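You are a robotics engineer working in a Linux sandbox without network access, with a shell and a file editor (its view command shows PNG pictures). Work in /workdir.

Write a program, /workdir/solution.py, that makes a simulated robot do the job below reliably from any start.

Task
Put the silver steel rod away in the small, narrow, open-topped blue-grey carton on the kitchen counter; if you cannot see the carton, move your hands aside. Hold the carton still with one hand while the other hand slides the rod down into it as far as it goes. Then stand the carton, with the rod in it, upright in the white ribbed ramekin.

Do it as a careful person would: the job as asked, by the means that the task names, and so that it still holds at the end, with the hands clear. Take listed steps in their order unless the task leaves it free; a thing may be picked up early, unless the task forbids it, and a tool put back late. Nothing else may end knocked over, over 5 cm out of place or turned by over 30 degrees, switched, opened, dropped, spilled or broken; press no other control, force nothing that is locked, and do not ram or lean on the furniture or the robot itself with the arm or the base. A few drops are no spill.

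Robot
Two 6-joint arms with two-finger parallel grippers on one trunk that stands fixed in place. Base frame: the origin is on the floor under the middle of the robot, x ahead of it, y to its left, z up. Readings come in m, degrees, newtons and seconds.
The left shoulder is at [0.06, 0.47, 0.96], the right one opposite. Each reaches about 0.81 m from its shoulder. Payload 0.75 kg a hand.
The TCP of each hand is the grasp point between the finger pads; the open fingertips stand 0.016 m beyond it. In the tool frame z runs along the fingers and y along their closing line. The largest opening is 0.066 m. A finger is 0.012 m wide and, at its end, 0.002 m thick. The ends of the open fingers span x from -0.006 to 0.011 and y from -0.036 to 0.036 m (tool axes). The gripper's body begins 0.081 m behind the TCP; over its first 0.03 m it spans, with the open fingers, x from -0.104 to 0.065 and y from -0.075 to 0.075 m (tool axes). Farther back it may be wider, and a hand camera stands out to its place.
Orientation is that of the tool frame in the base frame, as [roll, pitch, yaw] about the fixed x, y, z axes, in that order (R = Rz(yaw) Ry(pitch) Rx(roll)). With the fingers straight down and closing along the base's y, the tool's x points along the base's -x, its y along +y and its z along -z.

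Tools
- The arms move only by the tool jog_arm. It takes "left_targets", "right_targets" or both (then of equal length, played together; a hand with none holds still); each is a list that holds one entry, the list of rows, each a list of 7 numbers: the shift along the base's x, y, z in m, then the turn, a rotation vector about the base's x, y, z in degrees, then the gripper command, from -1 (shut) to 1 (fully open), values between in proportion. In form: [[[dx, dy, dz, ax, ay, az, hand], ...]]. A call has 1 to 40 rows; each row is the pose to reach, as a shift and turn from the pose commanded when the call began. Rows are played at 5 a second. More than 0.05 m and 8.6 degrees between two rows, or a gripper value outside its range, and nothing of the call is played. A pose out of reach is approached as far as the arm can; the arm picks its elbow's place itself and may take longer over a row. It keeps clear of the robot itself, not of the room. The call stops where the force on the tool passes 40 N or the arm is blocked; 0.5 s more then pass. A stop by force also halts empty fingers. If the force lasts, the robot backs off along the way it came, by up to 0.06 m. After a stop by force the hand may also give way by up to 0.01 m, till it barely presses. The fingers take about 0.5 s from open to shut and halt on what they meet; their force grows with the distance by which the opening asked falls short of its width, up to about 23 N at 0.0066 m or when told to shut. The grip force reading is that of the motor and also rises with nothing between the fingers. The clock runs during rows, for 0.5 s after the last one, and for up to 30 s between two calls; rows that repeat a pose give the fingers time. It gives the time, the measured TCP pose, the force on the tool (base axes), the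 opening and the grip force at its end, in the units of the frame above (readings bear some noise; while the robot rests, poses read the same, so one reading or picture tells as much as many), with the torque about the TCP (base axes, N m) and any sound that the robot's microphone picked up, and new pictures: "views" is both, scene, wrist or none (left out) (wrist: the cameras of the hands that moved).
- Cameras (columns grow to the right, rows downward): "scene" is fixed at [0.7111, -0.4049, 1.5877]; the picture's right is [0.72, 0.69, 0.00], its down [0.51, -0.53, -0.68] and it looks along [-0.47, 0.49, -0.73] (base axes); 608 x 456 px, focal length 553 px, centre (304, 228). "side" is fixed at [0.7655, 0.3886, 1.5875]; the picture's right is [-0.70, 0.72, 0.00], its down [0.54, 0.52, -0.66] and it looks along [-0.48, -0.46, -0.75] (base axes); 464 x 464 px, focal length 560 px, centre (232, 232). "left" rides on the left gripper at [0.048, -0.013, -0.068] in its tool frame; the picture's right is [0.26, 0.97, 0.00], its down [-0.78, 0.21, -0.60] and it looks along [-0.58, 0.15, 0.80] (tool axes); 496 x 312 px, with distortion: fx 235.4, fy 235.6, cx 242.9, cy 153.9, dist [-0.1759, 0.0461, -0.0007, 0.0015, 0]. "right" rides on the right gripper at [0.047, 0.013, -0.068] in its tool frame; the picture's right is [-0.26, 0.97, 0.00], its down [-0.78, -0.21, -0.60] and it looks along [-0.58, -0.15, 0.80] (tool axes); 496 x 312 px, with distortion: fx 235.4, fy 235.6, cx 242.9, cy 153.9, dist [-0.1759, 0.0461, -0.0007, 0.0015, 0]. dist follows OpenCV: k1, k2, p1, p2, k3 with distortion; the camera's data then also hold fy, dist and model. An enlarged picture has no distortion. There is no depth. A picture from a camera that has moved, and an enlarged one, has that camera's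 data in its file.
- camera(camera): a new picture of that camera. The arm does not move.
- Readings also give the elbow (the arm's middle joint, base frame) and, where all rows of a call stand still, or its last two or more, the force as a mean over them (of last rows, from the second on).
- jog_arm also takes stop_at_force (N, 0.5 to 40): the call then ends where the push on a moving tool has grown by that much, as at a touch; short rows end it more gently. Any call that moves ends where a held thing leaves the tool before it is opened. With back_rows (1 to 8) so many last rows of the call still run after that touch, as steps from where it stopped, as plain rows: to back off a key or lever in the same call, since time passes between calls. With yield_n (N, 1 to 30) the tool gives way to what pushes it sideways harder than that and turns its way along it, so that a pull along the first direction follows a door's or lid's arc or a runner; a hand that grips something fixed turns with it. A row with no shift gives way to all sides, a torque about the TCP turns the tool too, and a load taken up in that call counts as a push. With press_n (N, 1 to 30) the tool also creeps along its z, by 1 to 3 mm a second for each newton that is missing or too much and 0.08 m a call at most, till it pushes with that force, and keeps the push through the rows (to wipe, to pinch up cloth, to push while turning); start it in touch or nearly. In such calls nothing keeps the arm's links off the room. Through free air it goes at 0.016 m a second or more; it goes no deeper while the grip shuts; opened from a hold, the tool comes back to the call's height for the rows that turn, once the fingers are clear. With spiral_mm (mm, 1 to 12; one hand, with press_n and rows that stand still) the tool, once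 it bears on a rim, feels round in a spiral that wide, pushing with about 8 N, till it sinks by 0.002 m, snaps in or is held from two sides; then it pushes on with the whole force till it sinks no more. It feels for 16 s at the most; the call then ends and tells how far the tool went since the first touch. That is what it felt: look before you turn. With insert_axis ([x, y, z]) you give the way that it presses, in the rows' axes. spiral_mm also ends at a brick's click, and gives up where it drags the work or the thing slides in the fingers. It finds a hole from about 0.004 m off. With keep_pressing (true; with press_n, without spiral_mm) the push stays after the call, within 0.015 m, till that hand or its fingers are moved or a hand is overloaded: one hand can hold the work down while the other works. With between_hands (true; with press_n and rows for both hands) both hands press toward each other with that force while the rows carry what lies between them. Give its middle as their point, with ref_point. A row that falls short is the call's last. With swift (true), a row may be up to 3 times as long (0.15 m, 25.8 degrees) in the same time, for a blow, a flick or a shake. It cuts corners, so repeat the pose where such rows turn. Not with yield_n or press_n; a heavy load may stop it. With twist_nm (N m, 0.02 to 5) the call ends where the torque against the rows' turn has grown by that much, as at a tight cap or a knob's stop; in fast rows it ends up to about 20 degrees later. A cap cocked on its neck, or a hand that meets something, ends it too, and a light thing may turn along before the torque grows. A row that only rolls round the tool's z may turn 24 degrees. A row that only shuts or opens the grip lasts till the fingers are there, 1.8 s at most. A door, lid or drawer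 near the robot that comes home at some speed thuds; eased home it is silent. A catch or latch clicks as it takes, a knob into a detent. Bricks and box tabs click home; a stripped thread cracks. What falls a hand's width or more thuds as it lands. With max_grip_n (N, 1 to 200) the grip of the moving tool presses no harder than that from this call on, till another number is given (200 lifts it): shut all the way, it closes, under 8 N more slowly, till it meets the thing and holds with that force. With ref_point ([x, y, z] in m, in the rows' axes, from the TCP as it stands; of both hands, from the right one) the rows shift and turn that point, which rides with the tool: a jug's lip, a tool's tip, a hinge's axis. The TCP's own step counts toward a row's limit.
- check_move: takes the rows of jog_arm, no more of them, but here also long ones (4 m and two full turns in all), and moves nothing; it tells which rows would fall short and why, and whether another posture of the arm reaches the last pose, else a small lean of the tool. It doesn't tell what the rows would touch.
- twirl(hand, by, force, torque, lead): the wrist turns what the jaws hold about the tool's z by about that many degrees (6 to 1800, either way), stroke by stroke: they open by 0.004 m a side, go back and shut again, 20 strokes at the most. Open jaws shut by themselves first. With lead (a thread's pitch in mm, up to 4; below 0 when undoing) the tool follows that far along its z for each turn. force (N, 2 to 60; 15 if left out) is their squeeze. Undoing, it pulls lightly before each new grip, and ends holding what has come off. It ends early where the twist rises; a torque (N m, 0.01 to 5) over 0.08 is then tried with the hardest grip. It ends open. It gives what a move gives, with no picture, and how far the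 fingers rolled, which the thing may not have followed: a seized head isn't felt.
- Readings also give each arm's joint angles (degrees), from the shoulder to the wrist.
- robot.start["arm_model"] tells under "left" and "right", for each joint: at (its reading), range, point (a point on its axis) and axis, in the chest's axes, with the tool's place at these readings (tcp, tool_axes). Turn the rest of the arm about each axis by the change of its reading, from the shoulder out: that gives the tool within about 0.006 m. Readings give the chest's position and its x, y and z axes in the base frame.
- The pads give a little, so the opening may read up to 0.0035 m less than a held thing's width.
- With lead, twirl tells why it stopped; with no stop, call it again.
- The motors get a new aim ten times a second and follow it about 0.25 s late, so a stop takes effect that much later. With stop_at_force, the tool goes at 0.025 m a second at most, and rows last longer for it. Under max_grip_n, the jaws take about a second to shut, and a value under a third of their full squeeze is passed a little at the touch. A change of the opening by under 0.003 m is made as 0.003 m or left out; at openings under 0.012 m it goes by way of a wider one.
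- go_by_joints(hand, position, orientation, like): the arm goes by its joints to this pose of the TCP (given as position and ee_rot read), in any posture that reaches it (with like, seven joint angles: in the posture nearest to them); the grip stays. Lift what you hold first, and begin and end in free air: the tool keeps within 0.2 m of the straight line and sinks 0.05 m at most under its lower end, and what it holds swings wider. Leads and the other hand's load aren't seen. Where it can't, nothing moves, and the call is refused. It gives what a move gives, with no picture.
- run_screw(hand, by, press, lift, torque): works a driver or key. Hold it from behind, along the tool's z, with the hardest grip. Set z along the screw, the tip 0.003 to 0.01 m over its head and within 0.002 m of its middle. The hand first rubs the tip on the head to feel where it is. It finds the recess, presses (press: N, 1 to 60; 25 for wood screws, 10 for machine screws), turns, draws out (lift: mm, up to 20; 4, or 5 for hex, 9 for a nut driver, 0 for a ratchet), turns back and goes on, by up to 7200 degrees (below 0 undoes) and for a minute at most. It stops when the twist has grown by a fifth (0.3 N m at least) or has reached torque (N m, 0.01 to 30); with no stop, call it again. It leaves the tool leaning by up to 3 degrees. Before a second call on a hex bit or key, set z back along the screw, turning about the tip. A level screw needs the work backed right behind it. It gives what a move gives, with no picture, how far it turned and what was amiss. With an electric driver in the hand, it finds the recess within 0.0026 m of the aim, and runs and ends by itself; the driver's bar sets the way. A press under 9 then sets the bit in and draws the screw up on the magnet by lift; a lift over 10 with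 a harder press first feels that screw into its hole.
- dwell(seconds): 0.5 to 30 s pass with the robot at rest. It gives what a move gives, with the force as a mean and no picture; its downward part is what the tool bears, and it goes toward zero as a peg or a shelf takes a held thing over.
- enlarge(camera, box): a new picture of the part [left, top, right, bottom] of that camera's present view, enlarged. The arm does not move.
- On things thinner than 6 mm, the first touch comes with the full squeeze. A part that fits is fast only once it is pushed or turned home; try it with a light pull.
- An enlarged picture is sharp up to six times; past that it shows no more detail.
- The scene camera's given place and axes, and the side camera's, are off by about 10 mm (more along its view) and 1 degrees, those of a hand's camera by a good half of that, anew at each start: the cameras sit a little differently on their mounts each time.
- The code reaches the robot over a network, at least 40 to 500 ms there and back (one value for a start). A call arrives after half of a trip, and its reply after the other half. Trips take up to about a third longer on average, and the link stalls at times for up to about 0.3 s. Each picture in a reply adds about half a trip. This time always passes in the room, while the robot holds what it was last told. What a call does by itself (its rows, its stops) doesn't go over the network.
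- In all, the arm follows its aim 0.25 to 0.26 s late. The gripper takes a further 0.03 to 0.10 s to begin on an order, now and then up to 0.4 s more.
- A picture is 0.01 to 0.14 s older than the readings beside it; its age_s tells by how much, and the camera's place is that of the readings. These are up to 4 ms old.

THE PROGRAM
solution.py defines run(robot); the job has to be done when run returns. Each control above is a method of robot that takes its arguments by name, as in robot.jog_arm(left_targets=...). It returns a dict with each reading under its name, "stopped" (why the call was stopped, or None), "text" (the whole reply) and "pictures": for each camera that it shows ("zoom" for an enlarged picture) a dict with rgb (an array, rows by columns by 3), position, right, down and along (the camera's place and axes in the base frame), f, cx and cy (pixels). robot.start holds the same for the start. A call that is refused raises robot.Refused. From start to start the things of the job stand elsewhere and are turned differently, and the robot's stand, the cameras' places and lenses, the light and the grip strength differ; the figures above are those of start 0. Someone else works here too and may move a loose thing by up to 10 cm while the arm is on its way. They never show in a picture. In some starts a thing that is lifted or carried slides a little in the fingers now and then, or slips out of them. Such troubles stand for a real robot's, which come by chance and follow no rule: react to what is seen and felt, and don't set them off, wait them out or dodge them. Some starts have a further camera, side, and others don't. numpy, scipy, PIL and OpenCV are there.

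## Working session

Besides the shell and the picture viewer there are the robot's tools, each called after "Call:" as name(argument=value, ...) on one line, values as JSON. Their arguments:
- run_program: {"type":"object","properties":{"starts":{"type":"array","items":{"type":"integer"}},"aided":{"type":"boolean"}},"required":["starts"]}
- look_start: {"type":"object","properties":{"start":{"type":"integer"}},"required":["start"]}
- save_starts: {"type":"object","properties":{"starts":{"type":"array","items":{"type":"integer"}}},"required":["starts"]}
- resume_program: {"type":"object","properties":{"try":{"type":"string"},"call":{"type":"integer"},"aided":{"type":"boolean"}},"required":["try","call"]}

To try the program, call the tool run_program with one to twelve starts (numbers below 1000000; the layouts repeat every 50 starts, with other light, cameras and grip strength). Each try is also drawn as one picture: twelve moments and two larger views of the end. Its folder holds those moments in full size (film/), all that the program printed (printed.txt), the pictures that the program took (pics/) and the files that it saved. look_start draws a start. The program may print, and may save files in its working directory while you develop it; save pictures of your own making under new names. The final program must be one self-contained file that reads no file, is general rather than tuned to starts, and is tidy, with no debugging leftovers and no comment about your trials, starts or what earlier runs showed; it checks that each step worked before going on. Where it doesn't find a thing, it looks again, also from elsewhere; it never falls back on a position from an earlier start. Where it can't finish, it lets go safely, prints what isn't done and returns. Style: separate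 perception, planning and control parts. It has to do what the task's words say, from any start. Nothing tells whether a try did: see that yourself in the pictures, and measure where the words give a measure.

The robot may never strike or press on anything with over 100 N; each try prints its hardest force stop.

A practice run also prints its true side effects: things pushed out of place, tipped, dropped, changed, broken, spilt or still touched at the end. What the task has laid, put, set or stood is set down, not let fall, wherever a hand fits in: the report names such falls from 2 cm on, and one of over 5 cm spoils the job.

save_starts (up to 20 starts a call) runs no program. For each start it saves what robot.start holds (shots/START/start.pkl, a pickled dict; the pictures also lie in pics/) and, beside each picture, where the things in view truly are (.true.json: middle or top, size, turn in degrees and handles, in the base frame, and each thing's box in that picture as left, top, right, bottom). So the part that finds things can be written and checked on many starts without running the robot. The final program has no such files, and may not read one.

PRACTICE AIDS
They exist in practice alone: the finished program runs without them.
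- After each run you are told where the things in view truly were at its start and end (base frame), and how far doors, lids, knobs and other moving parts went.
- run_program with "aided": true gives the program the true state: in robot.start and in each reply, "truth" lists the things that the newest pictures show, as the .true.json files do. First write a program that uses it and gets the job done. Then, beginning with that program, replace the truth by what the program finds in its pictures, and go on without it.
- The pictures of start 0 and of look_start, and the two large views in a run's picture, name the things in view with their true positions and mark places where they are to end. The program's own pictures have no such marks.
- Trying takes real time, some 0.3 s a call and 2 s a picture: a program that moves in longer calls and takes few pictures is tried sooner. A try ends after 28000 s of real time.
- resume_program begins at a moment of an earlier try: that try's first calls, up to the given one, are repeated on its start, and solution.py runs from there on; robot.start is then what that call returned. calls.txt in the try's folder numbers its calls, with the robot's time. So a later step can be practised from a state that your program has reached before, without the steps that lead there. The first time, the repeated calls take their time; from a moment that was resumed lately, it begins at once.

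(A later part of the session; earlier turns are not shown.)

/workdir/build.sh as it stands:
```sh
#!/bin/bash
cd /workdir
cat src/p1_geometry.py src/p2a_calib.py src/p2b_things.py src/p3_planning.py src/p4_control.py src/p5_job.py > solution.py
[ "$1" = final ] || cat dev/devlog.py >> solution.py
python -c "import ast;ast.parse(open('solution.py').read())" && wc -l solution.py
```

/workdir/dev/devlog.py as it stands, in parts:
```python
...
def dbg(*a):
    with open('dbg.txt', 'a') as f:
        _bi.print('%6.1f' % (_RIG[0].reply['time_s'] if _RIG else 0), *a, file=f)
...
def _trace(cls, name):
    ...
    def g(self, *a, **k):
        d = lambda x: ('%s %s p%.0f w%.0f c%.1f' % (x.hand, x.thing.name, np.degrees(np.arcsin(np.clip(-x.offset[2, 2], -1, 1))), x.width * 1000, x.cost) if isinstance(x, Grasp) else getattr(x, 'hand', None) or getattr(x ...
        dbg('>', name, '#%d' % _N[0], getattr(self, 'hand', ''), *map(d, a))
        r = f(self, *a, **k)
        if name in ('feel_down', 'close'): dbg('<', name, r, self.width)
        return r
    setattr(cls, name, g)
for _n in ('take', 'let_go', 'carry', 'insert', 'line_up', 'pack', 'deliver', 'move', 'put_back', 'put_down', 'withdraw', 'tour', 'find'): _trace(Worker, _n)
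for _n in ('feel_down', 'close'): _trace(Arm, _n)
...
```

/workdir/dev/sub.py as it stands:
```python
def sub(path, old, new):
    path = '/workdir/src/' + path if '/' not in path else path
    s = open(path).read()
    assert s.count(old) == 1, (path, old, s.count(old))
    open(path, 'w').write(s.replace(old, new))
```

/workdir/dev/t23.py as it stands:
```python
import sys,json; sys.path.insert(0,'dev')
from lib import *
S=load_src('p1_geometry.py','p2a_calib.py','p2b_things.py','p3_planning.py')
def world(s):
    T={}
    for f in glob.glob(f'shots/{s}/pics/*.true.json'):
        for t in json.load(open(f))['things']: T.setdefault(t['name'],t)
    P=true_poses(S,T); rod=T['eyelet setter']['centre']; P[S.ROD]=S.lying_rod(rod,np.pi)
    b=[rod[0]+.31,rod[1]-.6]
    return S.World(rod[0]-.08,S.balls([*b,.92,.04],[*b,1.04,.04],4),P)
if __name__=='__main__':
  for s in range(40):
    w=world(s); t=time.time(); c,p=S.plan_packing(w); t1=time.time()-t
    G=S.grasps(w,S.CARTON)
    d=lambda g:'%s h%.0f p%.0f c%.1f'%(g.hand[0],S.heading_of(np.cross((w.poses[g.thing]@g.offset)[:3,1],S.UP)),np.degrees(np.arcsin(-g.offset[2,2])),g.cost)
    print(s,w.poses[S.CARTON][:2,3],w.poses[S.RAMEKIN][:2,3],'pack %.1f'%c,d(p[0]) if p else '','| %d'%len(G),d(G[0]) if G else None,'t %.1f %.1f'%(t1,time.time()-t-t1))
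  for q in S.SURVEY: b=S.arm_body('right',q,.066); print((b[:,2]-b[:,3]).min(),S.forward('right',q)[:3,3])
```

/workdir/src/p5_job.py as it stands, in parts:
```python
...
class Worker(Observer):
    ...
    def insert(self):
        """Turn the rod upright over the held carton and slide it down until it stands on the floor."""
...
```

```bash
cd /workdir && grep -E "> (pack|move|deliver) " runs/017_start32/dbg.txt runs/017_start31/dbg.txt; (timeout 560 python dev/t45.py rod 0 80 > /tmp/rod.txt &  timeout 560 python dev/t45.py empty 0 60 > /tmp/empty.txt; wait);  for f in rod empty; do echo $f $(wc -l < /tmp/$f.txt) stuck $(grep -c STUCK /tmp/$f.txt) notdone $(grep -vc DONE /tmp/$f.txt); grep -v DONE /tmp/$f.txt | cut -c1-200; awk '{print $NF}' /tmp/$f.txt | tr '\n' ' '; done
```

```text
runs/017_start32/dbg.txt: 108.0 > move #44  left carton p45 w32 c0.2 
runs/017_start32/dbg.txt: 194.4 > pack #84  right carton p25 w32 c2.5 left rod p-0 w11 c0.0
runs/017_start32/dbg.txt: 267.1 > pack #125  right carton p25 w32 c0.2 left rod p-0 w11 c0.0
runs/017_start31/dbg.txt: 108.2 > pack #44  right carton p25 w22 c0.0 left rod p-0 w11 c0.0
runs/017_start31/dbg.txt: 201.4 > pack #88  right carton p25 w22 c0.0 left rod p-0 w11 c0.0
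runs/017_start31/dbg.txt: 346.2 > deliver #165  right carton p35 w22 c0.0
runs/017_start31/dbg.txt: 401.1 > deliver #196  right carton p35 w22 c0.0
rod 80 stuck 0 notdone 0
t1 t5 t1 t1 t1 t1 t5 t5 t1 t8 t5 t1 t5 t2 t5 t1 t1 t1 t1 t1 t0 t5 t1 t4 t11 t1 t1 t1 t1 t1 t3 t1 t5 t1 t1 t1 t1 t7 t1 t1 t3 t4 t1 t1 t1 t1 t5 t3 t1 t1 t5 t1 t5 t1 t1 t1 t1 t1 t1 t1 t1 t11 t1 t3 t6 t1 t5 t1 t1 t1 t1 t0 t3 t1 t4 t1 t3 t0 t6 t3 empty 60 stuck 3 notdone 3
15 at [ 0.47 -0.17] h-154 gap c348 m14 STUCK t1
23 at [ 0.5  -0.06] h-125 gap c179 m21 STUCK t1
49 at [0.51 0.06] h-124 gap c166 m41 STUCK t1
t3 t2 t3 t2 t4 t4 t3 t2 t3 t3 t3 t2 t3 t3 t2 t1 t2 t3 t3 t2 t2 t3 t3 t1 t2 t4 t3 t4 t2 t3 t2 t2 t5 t3 t2 t3 t3 t3 t3 t2 t4 t2 t4 t2 t3 t3 t3 t2 t4 t1 t3 t3 t3 t2 t4 t3 t3 t3 t4 t2 
```

```bash
cd /workdir && python - <<'EOF'
import sys; sys.path.insert(0,'dev')
from sub import sub
sub('dev/devlog.py',"'withdraw', 'tour', 'find')","'withdraw', 'tour', 'glance', 'find')")
sub('dev/devlog.py',"        dbg('>', name,","        a2 = [x.grasp if isinstance(x, Carry) else x for x in a]\n        dbg('>', name,")
sub('dev/devlog.py',"*map(d, a))","*map(d, a2))")
EOF
./build.sh
```

```text
1775 solution.py
```

Call:
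run_program(starts=[35,50,51,52,53,54,55,56])

```text
start 35: the program ran to its end; ended at 1391 s after 678 calls; force stops 0; side effects: none; picture: runs/019_start35/film.png
truly, at the start (base frame, m): eyelet setter middle [0.39, 0.15, 0.895], turned -90.0 degrees; open eyelet setter carton middle [0.582, 0.108, 0.925], turned -18.0 degrees; eyelet setters carton top [0.582, 0.108, 0.894], turned -18.0 degrees; ramekin middle [0.37, -0.273, 0.913], turned -48.0 degrees
truly, at the end (base frame, m): eyelet setter middle [0.37, -0.27, 0.96], turned -38.0 degrees; open eyelet setter carton middle [0.369, -0.275, 0.933], turned 61.0 degrees; eyelet setters carton top [0.369, -0.275, 0.902], turned 61.0 degrees; ramekin middle [0.37, -0.273, 0.913], turned -48.0 degrees
226 s: Trouble: the rod is not where it was seen before.
355 s: Trouble: the left arm was stopped: stopped in row 6 (left hand): the held thing left the tool; the commanded pose is now the measured one.
514 s: Trouble: the right arm was stopped: stopped in row 9 (right hand): the held thing left the tool; the commanded pose is now the measured one.
590 s: Trouble: there is no way to carry the rod.
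821 s: Trouble: the rod is not to be seen.
962 s: Trouble: the rod is not to be seen.
1103 s: Trouble: the rod is not to be seen.
1244 s: Trouble: the rod is not to be seen.
1383 s: Trouble: the rod is not to be seen.
1383 s: Not done: the result could not be confirmed

start 50: the program ran to its end; ended at 371 s after 183 calls; force stops 0; side effects: none; picture: runs/019_start50/film.png
truly, at the start (base frame, m): eyelet setter middle [0.44, 0.25, 0.895], turned -90.0 degrees; open eyelet setter carton middle [0.49, 0.061, 0.925], turned -141.0 degrees; eyelet setters carton top [0.49, 0.061, 0.894], turned -141.0 degrees; ramekin middle [0.422, -0.155, 0.913], turned 138.0 degrees
truly, at the end (base frame, m): eyelet setter middle [0.418, -0.161, 0.962], turned -23.0 degrees; open eyelet setter carton middle [0.423, -0.157, 0.933], turned -156.0 degrees; eyelet setters carton top [0.423, -0.157, 0.902], turned -156.0 degrees; ramekin middle [0.422, -0.155, 0.913], turned 139.0 degrees
167 s: Trouble: the rod is not where it was seen before.
368 s: The rod is in the carton, and the carton stands in the ramekin.

start 51: the program ran to its end; ended at 1168 s after 547 calls; force stops 0; side effects: eyelet setters carton tipped; picture: runs/019_start51/film.png
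truly, at the start (base frame, m): eyelet setter middle [0.44, 0.2, 0.895], turned -90.0 degrees; open eyelet setter carton middle [0.602, 0.039, 0.925], turned 93.0 degrees; eyelet setters carton top [0.602, 0.039, 0.894], turned 93.0 degrees; ramekin middle [0.626, -0.144, 0.913], turned -113.0 degrees
truly, at the end (base frame, m): eyelet setter middle [0.475, -0.034, 0.898], turned 169.0 degrees; open eyelet setter carton middle [0.48, 0.008, 0.906], turned -68.0 degrees; eyelet setters carton top [0.485, 0.038, 0.906], turned -68.0 degrees; ramekin middle [0.626, -0.144, 0.913], turned -113.0 degrees
307 s: Trouble: the right arm was stopped: stopped in row 6 (right hand): the held thing left the tool; the commanded pose is now the measured one.
352 s: Trouble: the fingers did not get the carton as planned.
502 s: Trouble: the rod is not to be seen.
544 s: Trouble: the fingers did not get the carton as planned.
583 s: Trouble: the fingers did not get the carton as planned.
733 s: Trouble: the rod is not to be seen.
770 s: Trouble: the fingers did not get the carton as planned.
920 s: Trouble: the rod is not to be seen.
962 s: Trouble: the fingers did not get the carton as planned.
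1008 s: Trouble: the fingers did not get the carton as planned.
1159 s: Trouble: the rod is not to be seen.
1159 s: Not done: the carton does not stand upright in the ramekin

start 52: the program ran to its end; ended at 482 s after 228 calls; force stops 0; side effects: none; picture: runs/019_start52/film.png
truly, at the start (base frame, m): eyelet setter middle [0.34, 0.2, 0.895], turned -90.0 degrees; open eyelet setter carton middle [0.574, 0.147, 0.925], turned 125.0 degrees; eyelet setters carton top [0.574, 0.147, 0.894], turned 125.0 degrees; ramekin middle [0.402, -0.231, 0.913], turned 13.0 degrees
truly, at the end (base frame, m): eyelet setter middle [0.399, -0.238, 0.962], turned 151.0 degrees; open eyelet setter carton middle [0.402, -0.231, 0.933], turned 84.0 degrees; eyelet setters carton top [0.402, -0.231, 0.902], turned 84.0 degrees; ramekin middle [0.402, -0.231, 0.913], turned 13.0 degrees; tea towel middle [0.518, -0.75, 0.893], its own corners [[0.404, -0.917, 0.891], [0.409, -0.915, 0.893], [0.408, -0.908, 0.894], [0.408, -0.904, 0.896]], 27% lying open
251 s: Trouble: the rod is not where it was seen before.
478 s: The rod is in the carton, and the carton stands in the ramekin.

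start 53: the program ran to its end; ended at 534 s after 269 calls; force stops 0; side effects: none; picture: runs/019_start53/film.png
truly, at the start (base frame, m): eyelet setter middle [0.39, 0.2, 0.895], turned -90.0 degrees; open eyelet setter carton middle [0.508, 0.239, 0.925], turned -48.0 degrees; eyelet setters carton top [0.508, 0.239, 0.894], turned -48.0 degrees; ramekin middle [0.525, -0.182, 0.913], turned 42.0 degrees
truly, at the end (base frame, m): eyelet setter middle [0.519, -0.187, 0.962], turned -85.0 degrees; open eyelet setter carton middle [0.524, -0.183, 0.933], turned -121.0 degrees; eyelet setters carton top [0.524, -0.183, 0.902], turned -121.0 degrees; ramekin middle [0.525, -0.182, 0.913], turned 42.0 degrees; tea towel middle [0.568, -0.75, 0.893], its own corners [[0.454, -0.917, 0.891], [0.459, -0.915, 0.893], [0.458, -0.908, 0.894], [0.458, -0.904, 0.896]], 27% lying open
242 s: Trouble: the rod is not where it was seen before.
321 s: Trouble: the rod is not where it was seen before.
531 s: The rod is in the carton, and the carton stands in the ramekin.

start 54: the program ran to its end; ended at 889 s after 432 calls; force stops 0; side effects: none; picture: runs/019_start54/film.png
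truly, at the start (base frame, m): eyelet setter middle [0.39, 0.25, 0.895], turned -90.0 degrees; open eyelet setter carton middle [0.455, 0.079, 0.925], turned 50.0 degrees; eyelet setters carton top [0.455, 0.079, 0.894], turned 50.0 degrees; ramekin middle [0.504, -0.238, 0.913], turned 94.0 degrees
truly, at the end (base frame, m): eyelet setter middle [0.511, -0.235, 0.962], turned 89.0 degrees; open eyelet setter carton middle [0.505, -0.238, 0.933], turned 47.0 degrees; eyelet setters carton top [0.505, -0.238, 0.902], turned 47.0 degrees; ramekin middle [0.504, -0.238, 0.913], turned 94.0 degrees; tea towel middle [0.568, -0.7, 0.893], its own corners [[0.454, -0.867, 0.891], [0.459, -0.865, 0.893], [0.458, -0.859, 0.894], [0.458, -0.854, 0.896]], 27% lying open
262 s: Trouble: the left arm was stopped: stopped in row 7 (left hand): the held thing left the tool; the commanded pose is now the measured one.
360 s: Trouble: the left arm was stopped: stopped in row 7 (left hand): the held thing left the tool; the commanded pose is now the measured one.
472 s: Trouble: the left arm was stopped: stopped in row 7 (left hand): the held thing left the tool; the commanded pose is now the measured one.
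544 s: Trouble: the left arm was stopped: stopped in row 6 (left hand): the held thing left the tool; the commanded pose is now the measured one.
594 s: Trouble: the left arm was stopped: stopped in row 8 (left hand): the held thing left the tool; the commanded pose is now the measured one.
885 s: The rod is in the carton, and the carton stands in the ramekin.

start 55: the program ran to its end; ended at 488 s after 262 calls; force stops 0; side effects: none; picture: runs/019_start55/film.png
truly, at the start (base frame, m): eyelet setter middle [0.39, 0.25, 0.895], turned -90.0 degrees; open eyelet setter carton middle [0.49, 0.258, 0.925], turned -25.0 degrees; eyelet setters carton top [0.49, 0.258, 0.894], turned -25.0 degrees; ramekin middle [0.452, -0.161, 0.913], turned -126.0 degrees
truly, at the end (base frame, m): eyelet setter middle [0.456, -0.156, 0.962], turned -147.0 degrees; open eyelet setter carton middle [0.453, -0.162, 0.933], turned -110.0 degrees; eyelet setters carton top [0.453, -0.162, 0.902], turned -110.0 degrees; ramekin middle [0.452, -0.161, 0.913], turned -126.0 degrees; tea towel middle [0.568, -0.7, 0.893], its own corners [[0.454, -0.867, 0.891], [0.459, -0.865, 0.893], [0.458, -0.858, 0.894], [0.458, -0.854, 0.896]], 27% lying open
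truly, parts that move: left beige cupboard door turns from 0 (shut) to 100 (open) degrees: 0 at the start, 0 to 0 on the way, 0 at the end
245 s: Trouble: the left arm was stopped: stopped in row 13 (left hand): the held thing left the tool; the commanded pose is now the measured one.
400 s: Trouble: the right arm was stopped: stopped in row 7 (right hand): the held thing left the tool; the commanded pose is now the measured one.
486 s: The rod is in the carton, and the carton stands in the ramekin.

start 56: the program ran to its end; ended at 345 s after 184 calls; force stops 0; side effects: none; picture: runs/019_start56/film.png
truly, at the start (base frame, m): eyelet setter middle [0.39, 0.25, 0.895], turned -90.0 degrees; open eyelet setter carton middle [0.624, 0.135, 0.925], turned 93.0 degrees; eyelet setters carton top [0.624, 0.135, 0.894], turned 93.0 degrees; ramekin middle [0.495, -0.17, 0.913], turned -144.0 degrees
truly, at the end (base frame, m): eyelet setter middle [0.5, -0.165, 0.962], turned 153.0 degrees; open eyelet setter carton middle [0.495, -0.17, 0.933], turned 60.0 degrees; eyelet setters carton top [0.495, -0.17, 0.902], turned 60.0 degrees; ramekin middle [0.495, -0.17, 0.913], turned -144.0 degrees; tea towel middle [0.568, -0.7, 0.893], its own corners [[0.454, -0.867, 0.891], [0.459, -0.865, 0.893], [0.458, -0.858, 0.894], [0.458, -0.854, 0.896]], 27% lying open
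truly, parts that move: left beige cupboard door turns from 0 (shut) to 100 (open) degrees: 0 at the start, 0 to 0 on the way, 0 at the end
344 s: The rod is in the carton, and the carton stands in the ramekin.
```

```bash
cd /workdir && ls && wc -l src/* && cat build.sh && ls runs | tail -20
```

```text
build.sh
dev
mk.py
pics
runs
sheet.py
shots
solution.py
src
start0
tab.py
view
  187 src/p1_geometry.py
  242 src/p2a_calib.py
  331 src/p2b_things.py
  416 src/p3_planning.py
  165 src/p4_control.py
  343 src/p5_job.py
 1684 total
#!/bin/bash
cd /workdir
cat src/p1_geometry.py src/p2a_calib.py src/p2b_things.py src/p3_planning.py src/p4_control.py src/p5_job.py > solution.py
[ "$1" = final ] || cat dev/devlog.py >> solution.py
python -c "import ast;ast.parse(open('solution.py').read())" && wc -l solution.py
017_start29
017_start30
017_start31
017_start32
018_start24
018_start33
018_start34
018_start35
018_start36
018_start37
018_start38
018_start39
019_start35
019_start50
019_start51
019_start52
019_start53
019_start54
019_start55
019_start56
```

```bash
cd /workdir && cat src/p5_job.py
```

```text
# ======================================================================================
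# Control: looking, handling and the job
# ======================================================================================

GRIP_FORCE = {CARTON: 20, ROD: 200}
CLEAR_LEAD = 0.03  # in merit, by which a new fit has to beat what was known before
ATTEMPTS = 12


class Body:
    """Moves the arms through free air, among the things it knows and with what it holds."""

    def __init__(self, robot):
        self.rig = Rig(robot)
        self.arms = self.rig.arms
        self.held = {}  # the grasp of each hand that holds something
        self.known = World()

    @property
    def world(self):
        for hand, grasp in self.held.items():
            self.known = self.known.with_pose(grasp.thing, self.arms[hand].pose @ np.linalg.inv(grasp.offset))
        return self.known

    def holds(self, arm):
        return arm.hand in self.held and arm.width > self.held[arm.hand].width - 0.005

    def travel(self, arm, joints):
        world = self.world
        carried = world.group(self.held[arm.hand].thing) if arm.hand in self.held else ()
        obstacles = joined(world.body_without(*carried), *(other.body for other in self.arms.values() if other != arm))
        load = placed(np.linalg.inv(arm.pose), world.body(*carried))
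        path = route(world, arm.hand, arm.joints, joints, arm.width, obstacles, load)
        if path is None:
            raise Mishap(f"the {arm.hand} arm has no free way")
        arm.follow(path, GENTLE if carried else FAST)

    def park(self, arm):
        """Draw an empty hand back from whatever is near it and put it aside."""
        if np.abs(arm.joints - PARKED[arm.hand]).max() < 0.1:
            return
        if gap(arm.body, self.world.body_without()) < 0.025 or arm.pose[2, 3] < COUNTER_Z + 0.07:
            high, near, _ = way_in(arm.hand, arm.pose)
            arm.slide(near)
            arm.slide(high)
        self.travel(arm, PARKED[arm.hand])

    def glance(self, point):
        """Close views of a point from the hands that are free."""
        views = []
        for hand, arm in self.arms.items():
            if hand not in self.held and (joints := plan_glance(self.world, hand, point)) is not None:
                arm.open()
                self.travel(arm, joints)
                views.append(self.rig.view(hand))
                self.park(arm)
        return views

    def tour(self):
        """A scene view and, unless something is held, views of the counter from both hands."""
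        views = []
        for arm in () if self.held else self.arms.values():
            for joints in SURVEY * MIRROR[arm.hand]:
                self.travel(arm, joints)
                views.append(self.rig.view(arm.hand))
            self.travel(arm, SURVEY[0] * MIRROR[arm.hand])
            self.travel(arm, PARKED[arm.hand])
        return [self.rig.view("scene"), *views]


class Observer(Body):
    """Keeps what is known about the things up to date."""

    surveyed = False
    rod_offered = False  # whether the rod has been over the carton's mouth since it was last taken

    def survey(self):
        """Calibrate cameras and arms against each other, map the counter and find the things."""
        views = self.tour()
        self.rig.calibration.learn(views[0], views[1:])
        if min(self.rig.calibration.matched(hand) for hand in HANDS) < 4:
            raise Mishap("too few pictures of the counter could be matched")
        self.known.front, feet = map_counter(views)
        self.find(RAMEKIN, CARTON, ROD)
        self.known.clutter, self.surveyed = clutter_at(feet, self.known), True

    def pictures_of(self, thing, pose, hands=(), earlier=()):
        """Close views of a place, in which the other things hide what lies behind them."""
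        earlier = sharpest([view for view in earlier if view.name in HANDS], place(pose, thing.middle), 3)
        views = [*earlier, *self.rig.zoom(placed(pose, thing.body)), *(self.rig.view(hand) for hand in hands)]
        return [view.behind(self.world.body_without(thing)) for view in views]

    def rod_in_carton(self, hands=(), earlier=()):
        """The rod's pose if it is seen to stick out of the carton, or None."""
        carton = self.world.poses[CARTON]
        guesses = leaning_rods(carton)
        views = self.pictures_of(ROD, guesses[0], hands, earlier)
        found = best_fit(ROD_HEAD, views, guesses, IN_CARTON, carton[:3, :3], 0.004)
        return found.pose if found.merit > ROD_HEAD.least_merit else None

    def search(self, thing, views):
        """A thing's pose, looked for where it is expected and then wherever the views show its like, or None."""
        def examine(guesses, shift):
            closer = self.pictures_of(thing, guesses[0], earlier=views)
            return best_fit(thing, closer, guesses, on_counter(thing, shift))

        if thing is ROD and self.rod_offered and (pose := self.rod_in_carton(earlier=views)) is not None:
            return pose
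        best, bar = None, thing.least_merit
        if thing in self.world.poses and (found := examine([at_rest(self.world, thing)], 0.008)).merit > bar:
            best, bar = found.pose, found.merit + CLEAR_LEAD
        if bar < 1.3 * thing.least_merit:
            spread = on_counter(thing, 0.016, 0.4) if thing is CARTON else on_counter(thing, 0.005, 0.05)
            rest = [view.behind(self.world.body_without(thing) + [0, 0, 0, 0.005]) for view in views]
            for guesses in thing.sightings(rest, self.world.front):
                pose = best_fit(thing, sharpest(rest, place(guesses[0], thing.middle)), guesses, spread).pose
                if (found := examine([pose, reversed_rod(pose)] if thing is ROD else [pose], 0.004)).merit > bar:
                    best, bar = found.pose, found.merit
        return best

    def looks_for(self, thing):
        """Ever more thorough looks: with the scene camera, from close by where a thing is expected, and all around."""
        yield [self.rig.view("scene")]
        if thing is ROD and self.rod_offered:
            yield self.glance(place(self.world.poses[CARTON], CARTON_SIZE[2] * UP))
        elif thing in self.world.poses:
            yield self.glance(place(at_rest(self.world, thing), thing.middle))
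        yield self.tour()

    def find(self, *things):
        for thing in things:
            poses = (self.search(thing, views) for views in accumulate(self.looks_for(thing)))
            if (pose := next((pose for pose in poses if pose is not None), None)) is None:
                raise Mishap(f"the {thing.name} is not to be seen")
            self.world.poses[thing] = pose

    def shift_of(self, thing, arm):
        """Look at a resting thing from close by. Returns how far it is from its known place, as far as can be seen."""
        pose = self.world.poses[thing]
        views = self.pictures_of(thing, pose, [arm.hand])
        found = fit(thing, views, pose, on_counter(thing, 0.006, 0.08))
        if found.merit < thing.least_merit:
            return np.inf if found.seen > 0.3 and found.quality < thing.least_merit else 0.0
        if thing is ROD:
            other_way = fit(ROD, views, reversed_rod(found.pose), on_counter(ROD, 0.003, 0.02))
            found = other_way if other_way.merit > found.merit + CLEAR_LEAD else found
        self.known = self.world.with_pose(thing, found.pose)
        return displacement(thing, pose, found.pose)

    def slip_in(self, arm, *helpers, unseen=0.0):
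        """Measure a held thing in the fingers. Returns by how much it has slid, or `unseen`."""
        grasp = self.held[arm.hand]
        thing = grasp.thing
        if not self.holds(arm):
            raise Mishap(f"the {thing.name} has slipped out of the fingers")
        pose = self.world.poses[thing]
        views = self.pictures_of(thing, pose, [arm.hand, *(helper.hand for helper in helpers)])
        found = fit_in_fingers(thing, views, arm.pose, pose)
        if found.merit < 0.8 * thing.least_merit:
            return unseen
        grasp.offset = np.linalg.solve(found.pose, arm.pose)
        return displacement(thing, pose, found.pose)


class Worker(Observer):
    """The skills, and the job that is made of them."""

    def take(self, grasp):
        """Close the fingers on a thing, looking at it once more before each part of the approach."""
        arm, thing = self.arms[grasp.hand], grasp.thing

        def stages():
            return way_in(arm.hand, self.world.poses[thing] @ grasp.offset)

        arm.open(grasp.opening)
        self.travel(arm, inverse(arm.hand, stages()[0]))
        for stage in (1, 2):
            if self.shift_of(thing, arm) > 0.012:
                raise Mishap(f"the {thing.name} is not where it was seen before")
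            arm.slide(blend(arm.pose, stages()[stage], 0.75))
            arm.slide(stages()[stage], SLOW)
        arm.settle(stages()[2])
        arm.close(GRIP_FORCE[thing])
        if thing is ROD and 0.005 < arm.width < grasp.width - 0.0023:
            self.world.poses[ROD] = reversed_rod(self.world.poses[ROD])
            raise Mishap("the fingers have closed on the rod's thin end")
        if not grasp.width - 0.0045 < arm.width < grasp.width + 0.002:
            raise Mishap(f"the fingers did not get the {thing.name} as planned")
        pose = pinched(arm.pose, self.world.poses[thing])
        views = self.pictures_of(thing, pose, [arm.hand])
        found = fit(thing, views, pose, on_counter(thing, 0.002, 0.02), reluctance=0.01)
        pose = found.pose if found.merit > thing.least_merit else pose
        self.held[arm.hand] = replace(grasp, offset=np.linalg.solve(pose, arm.pose), origin=pose)
        self.rod_offered = self.rod_offered and thing is not ROD

    def let_go(self, arm):
        """Open the fingers a little, then wide, and withdraw the hand."""
        world = self.world
        if arm.hand in self.held and not self.holds(arm):
            thing = self.held[arm.hand].thing
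            self.known = world.with_pose(thing, at_rest(world, thing))
        self.held.pop(arm.hand, None)
        if arm.grip == -1:
            width = arm.width
            arm.open(width + 0.008)
            arm.open(width + PLAY)
        self.park(arm)

    def carry(self, arm, goals, target=None):
        """Set a held thing down at the best of the goals, replanning if it slides or its target moves."""
        grasp = self.held[arm.hand]
        for _ in range(6):
            if target and self.shift_of(target, arm) == np.inf:
                self.find(target)
            plan = plan_carry(self.world, [grasp], goals(self.world))[1]
            if plan is None:
                raise Mishap(f"there is no way to carry the {grasp.thing.name}")
            for stage in plan.stages:
                arm.slide(stage)
                if self.slip_in(arm) > 0.005 or (target and self.shift_of(target, arm) > 0.006):
                    break
            else:
                if abs(arm.feel_down(plan.goal @ grasp.offset)) > 0.007:
                    raise Mishap(f"the {grasp.thing.name} did not touch down where it should")
                return self.let_go(arm)
        raise Mishap(f"the {grasp.thing.name} does not stay put in the fingers")

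    def rod_stages(self, aside=(0, 0, 0)):
        """The left hand's way down into the carton, aimed so far from its middle."""
        left, right = self.arms["left"], self.arms["right"]
        offset, carton = self.held["left"].offset, self.world.poses[CARTON]
        heading = plan_insertion(self.world, right.body, offset, left.joints)[1]
        if heading is None:
            raise Mishap("the rod cannot be brought over the carton")
        return [shifted(pose, carton[:3, :3] @ aside) for pose in way_down(carton, heading, offset)]

    def line_up(self, aside):
        """Hold the rod upright over the carton's mouth. Returns the tool's poses there and at the bottom."""
        left, right = self.arms["left"], self.arms["right"]
        for _ in range(4):
            side, over, home = self.rod_stages(aside)
            if np.abs(inverse("left", over) - left.joints).max() > 0.8:
                self.travel(left, inverse("left", side))
            left.slide(over, SLOW)
            left.settle(over, point=place(np.linalg.inv(self.held["left"].offset), ROD_LENGTH * UP))
            if self.slip_in(left, right, unseen=np.inf) < 0.003:
                return over, home
        raise Mishap("the rod is not seen to line up with the carton")

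    def insert(self):
        """Turn the rod upright over the held carton and slide it down until it stands on the floor."""
        left, right = self.arms["left"], self.arms["right"]
        left.slide(shifted(left.pose, 0.03 * UP))
        self.slip_in(left)
        self.rod_offered = True
        self.travel(left, inverse("left", self.rod_stages()[0]))
        self.slip_in(right)
        self.slip_in(left, right)
        for aside in ([0, 0, 0], [0, 0, 0], 0.003 * Y, -0.003 * Y, 0.006 * X, -0.006 * X):
            over, home = self.line_up(aside)
            above = left.feel_down(home)
            self.slip_in(left, right)
            if above > -0.01 and self.world.rod_depth > CARTON_DEPTH - 0.007:
                return
            left.slide(over, SLOW)
            self.slip_in(left, right)
        raise Mishap("the rod does not go into the carton")

    def pack(self, hold, pick):
        """Hold the carton, put the rod in, and take both to the ramekin."""
        left, right = self.arms["left"], self.arms["right"]
        self.take(hold)
        right.lean(0.005)
        self.take(pick)
        self.insert()
        self.let_go(left)
        pose = self.rod_in_carton(["right"])
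        if pose is None:
            raise Mishap("the rod is not to be seen in the carton")
        self.world.poses[ROD] = pose
        if plan_carry(self.world, [self.held["right"]], ramekin_goals(self.world))[0] < hold.cost + REGRASP:
            self.carry(right, ramekin_goals, RAMEKIN)

    def deliver(self, carry):
        self.take(carry.grasp)
        self.carry(self.arms[carry.grasp.hand], ramekin_goals, RAMEKIN)

    def move(self, grasp, goals):
        self.take(grasp)
        self.carry(self.arms[grasp.hand], lambda world: goals)

    def put_back(self, arm):
        """Set a held thing down where it was taken from."""
        grasp = self.held[arm.hand]
        down = grasp.origin @ grasp.offset
        if displacement(grasp.thing, grasp.origin, self.world.poses[grasp.thing]) > 0.01:
            arm.slide(shifted(arm.pose, max(0.0, COUNTER_Z + 0.1 - arm.pose[2, 3]) * UP))
            self.travel(arm, inverse(arm.hand, shifted(down, 0.03 * UP)))
            arm.feel_down(down)

    def put_down(self, arm):
        """Set a held thing down on whatever is under it."""
        body = self.world.body(self.held[arm.hand].thing)
        arm.feel_down(shifted(arm.pose, (COUNTER_Z - (body[:, 2] - body[:, 3]).min()) * UP))

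    def withdraw(self):
        """Put down what the hands hold and move them aside."""
        for arm in self.arms.values():
            for way in (self.put_back, self.put_down):
                with suppress(Mishap):
                    if self.holds(arm):
                        way(arm)
                    break
            self.let_go(arm)

    def advance(self):
        """Look at the counter and take the next step. Returns False when the job is seen to be done."""
        self.withdraw()
        if self.surveyed:
            self.find(RAMEKIN, CARTON, ROD)
        else:
            self.survey()
        if not self.world.undone():
            return False
        step = plan_next(self.world)
        if step is None:
            raise Mishap("the things lie where the hands cannot work with them")
        skill, arguments = step
        getattr(self, skill)(*arguments)
        return True


def run(robot):
    worker = Worker(robot)
    for _ in range(ATTEMPTS):
        try:
            if not worker.advance():
                return print("The rod is in the carton, and the carton stands in the ramekin.")
        except Mishap as mishap:
            print(f"Trouble: {mishap}.")
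    with suppress(Mishap):
        worker.withdraw()
    print("Not done:", ", ".join(worker.world.undone()) or "the result could not be confirmed")
```

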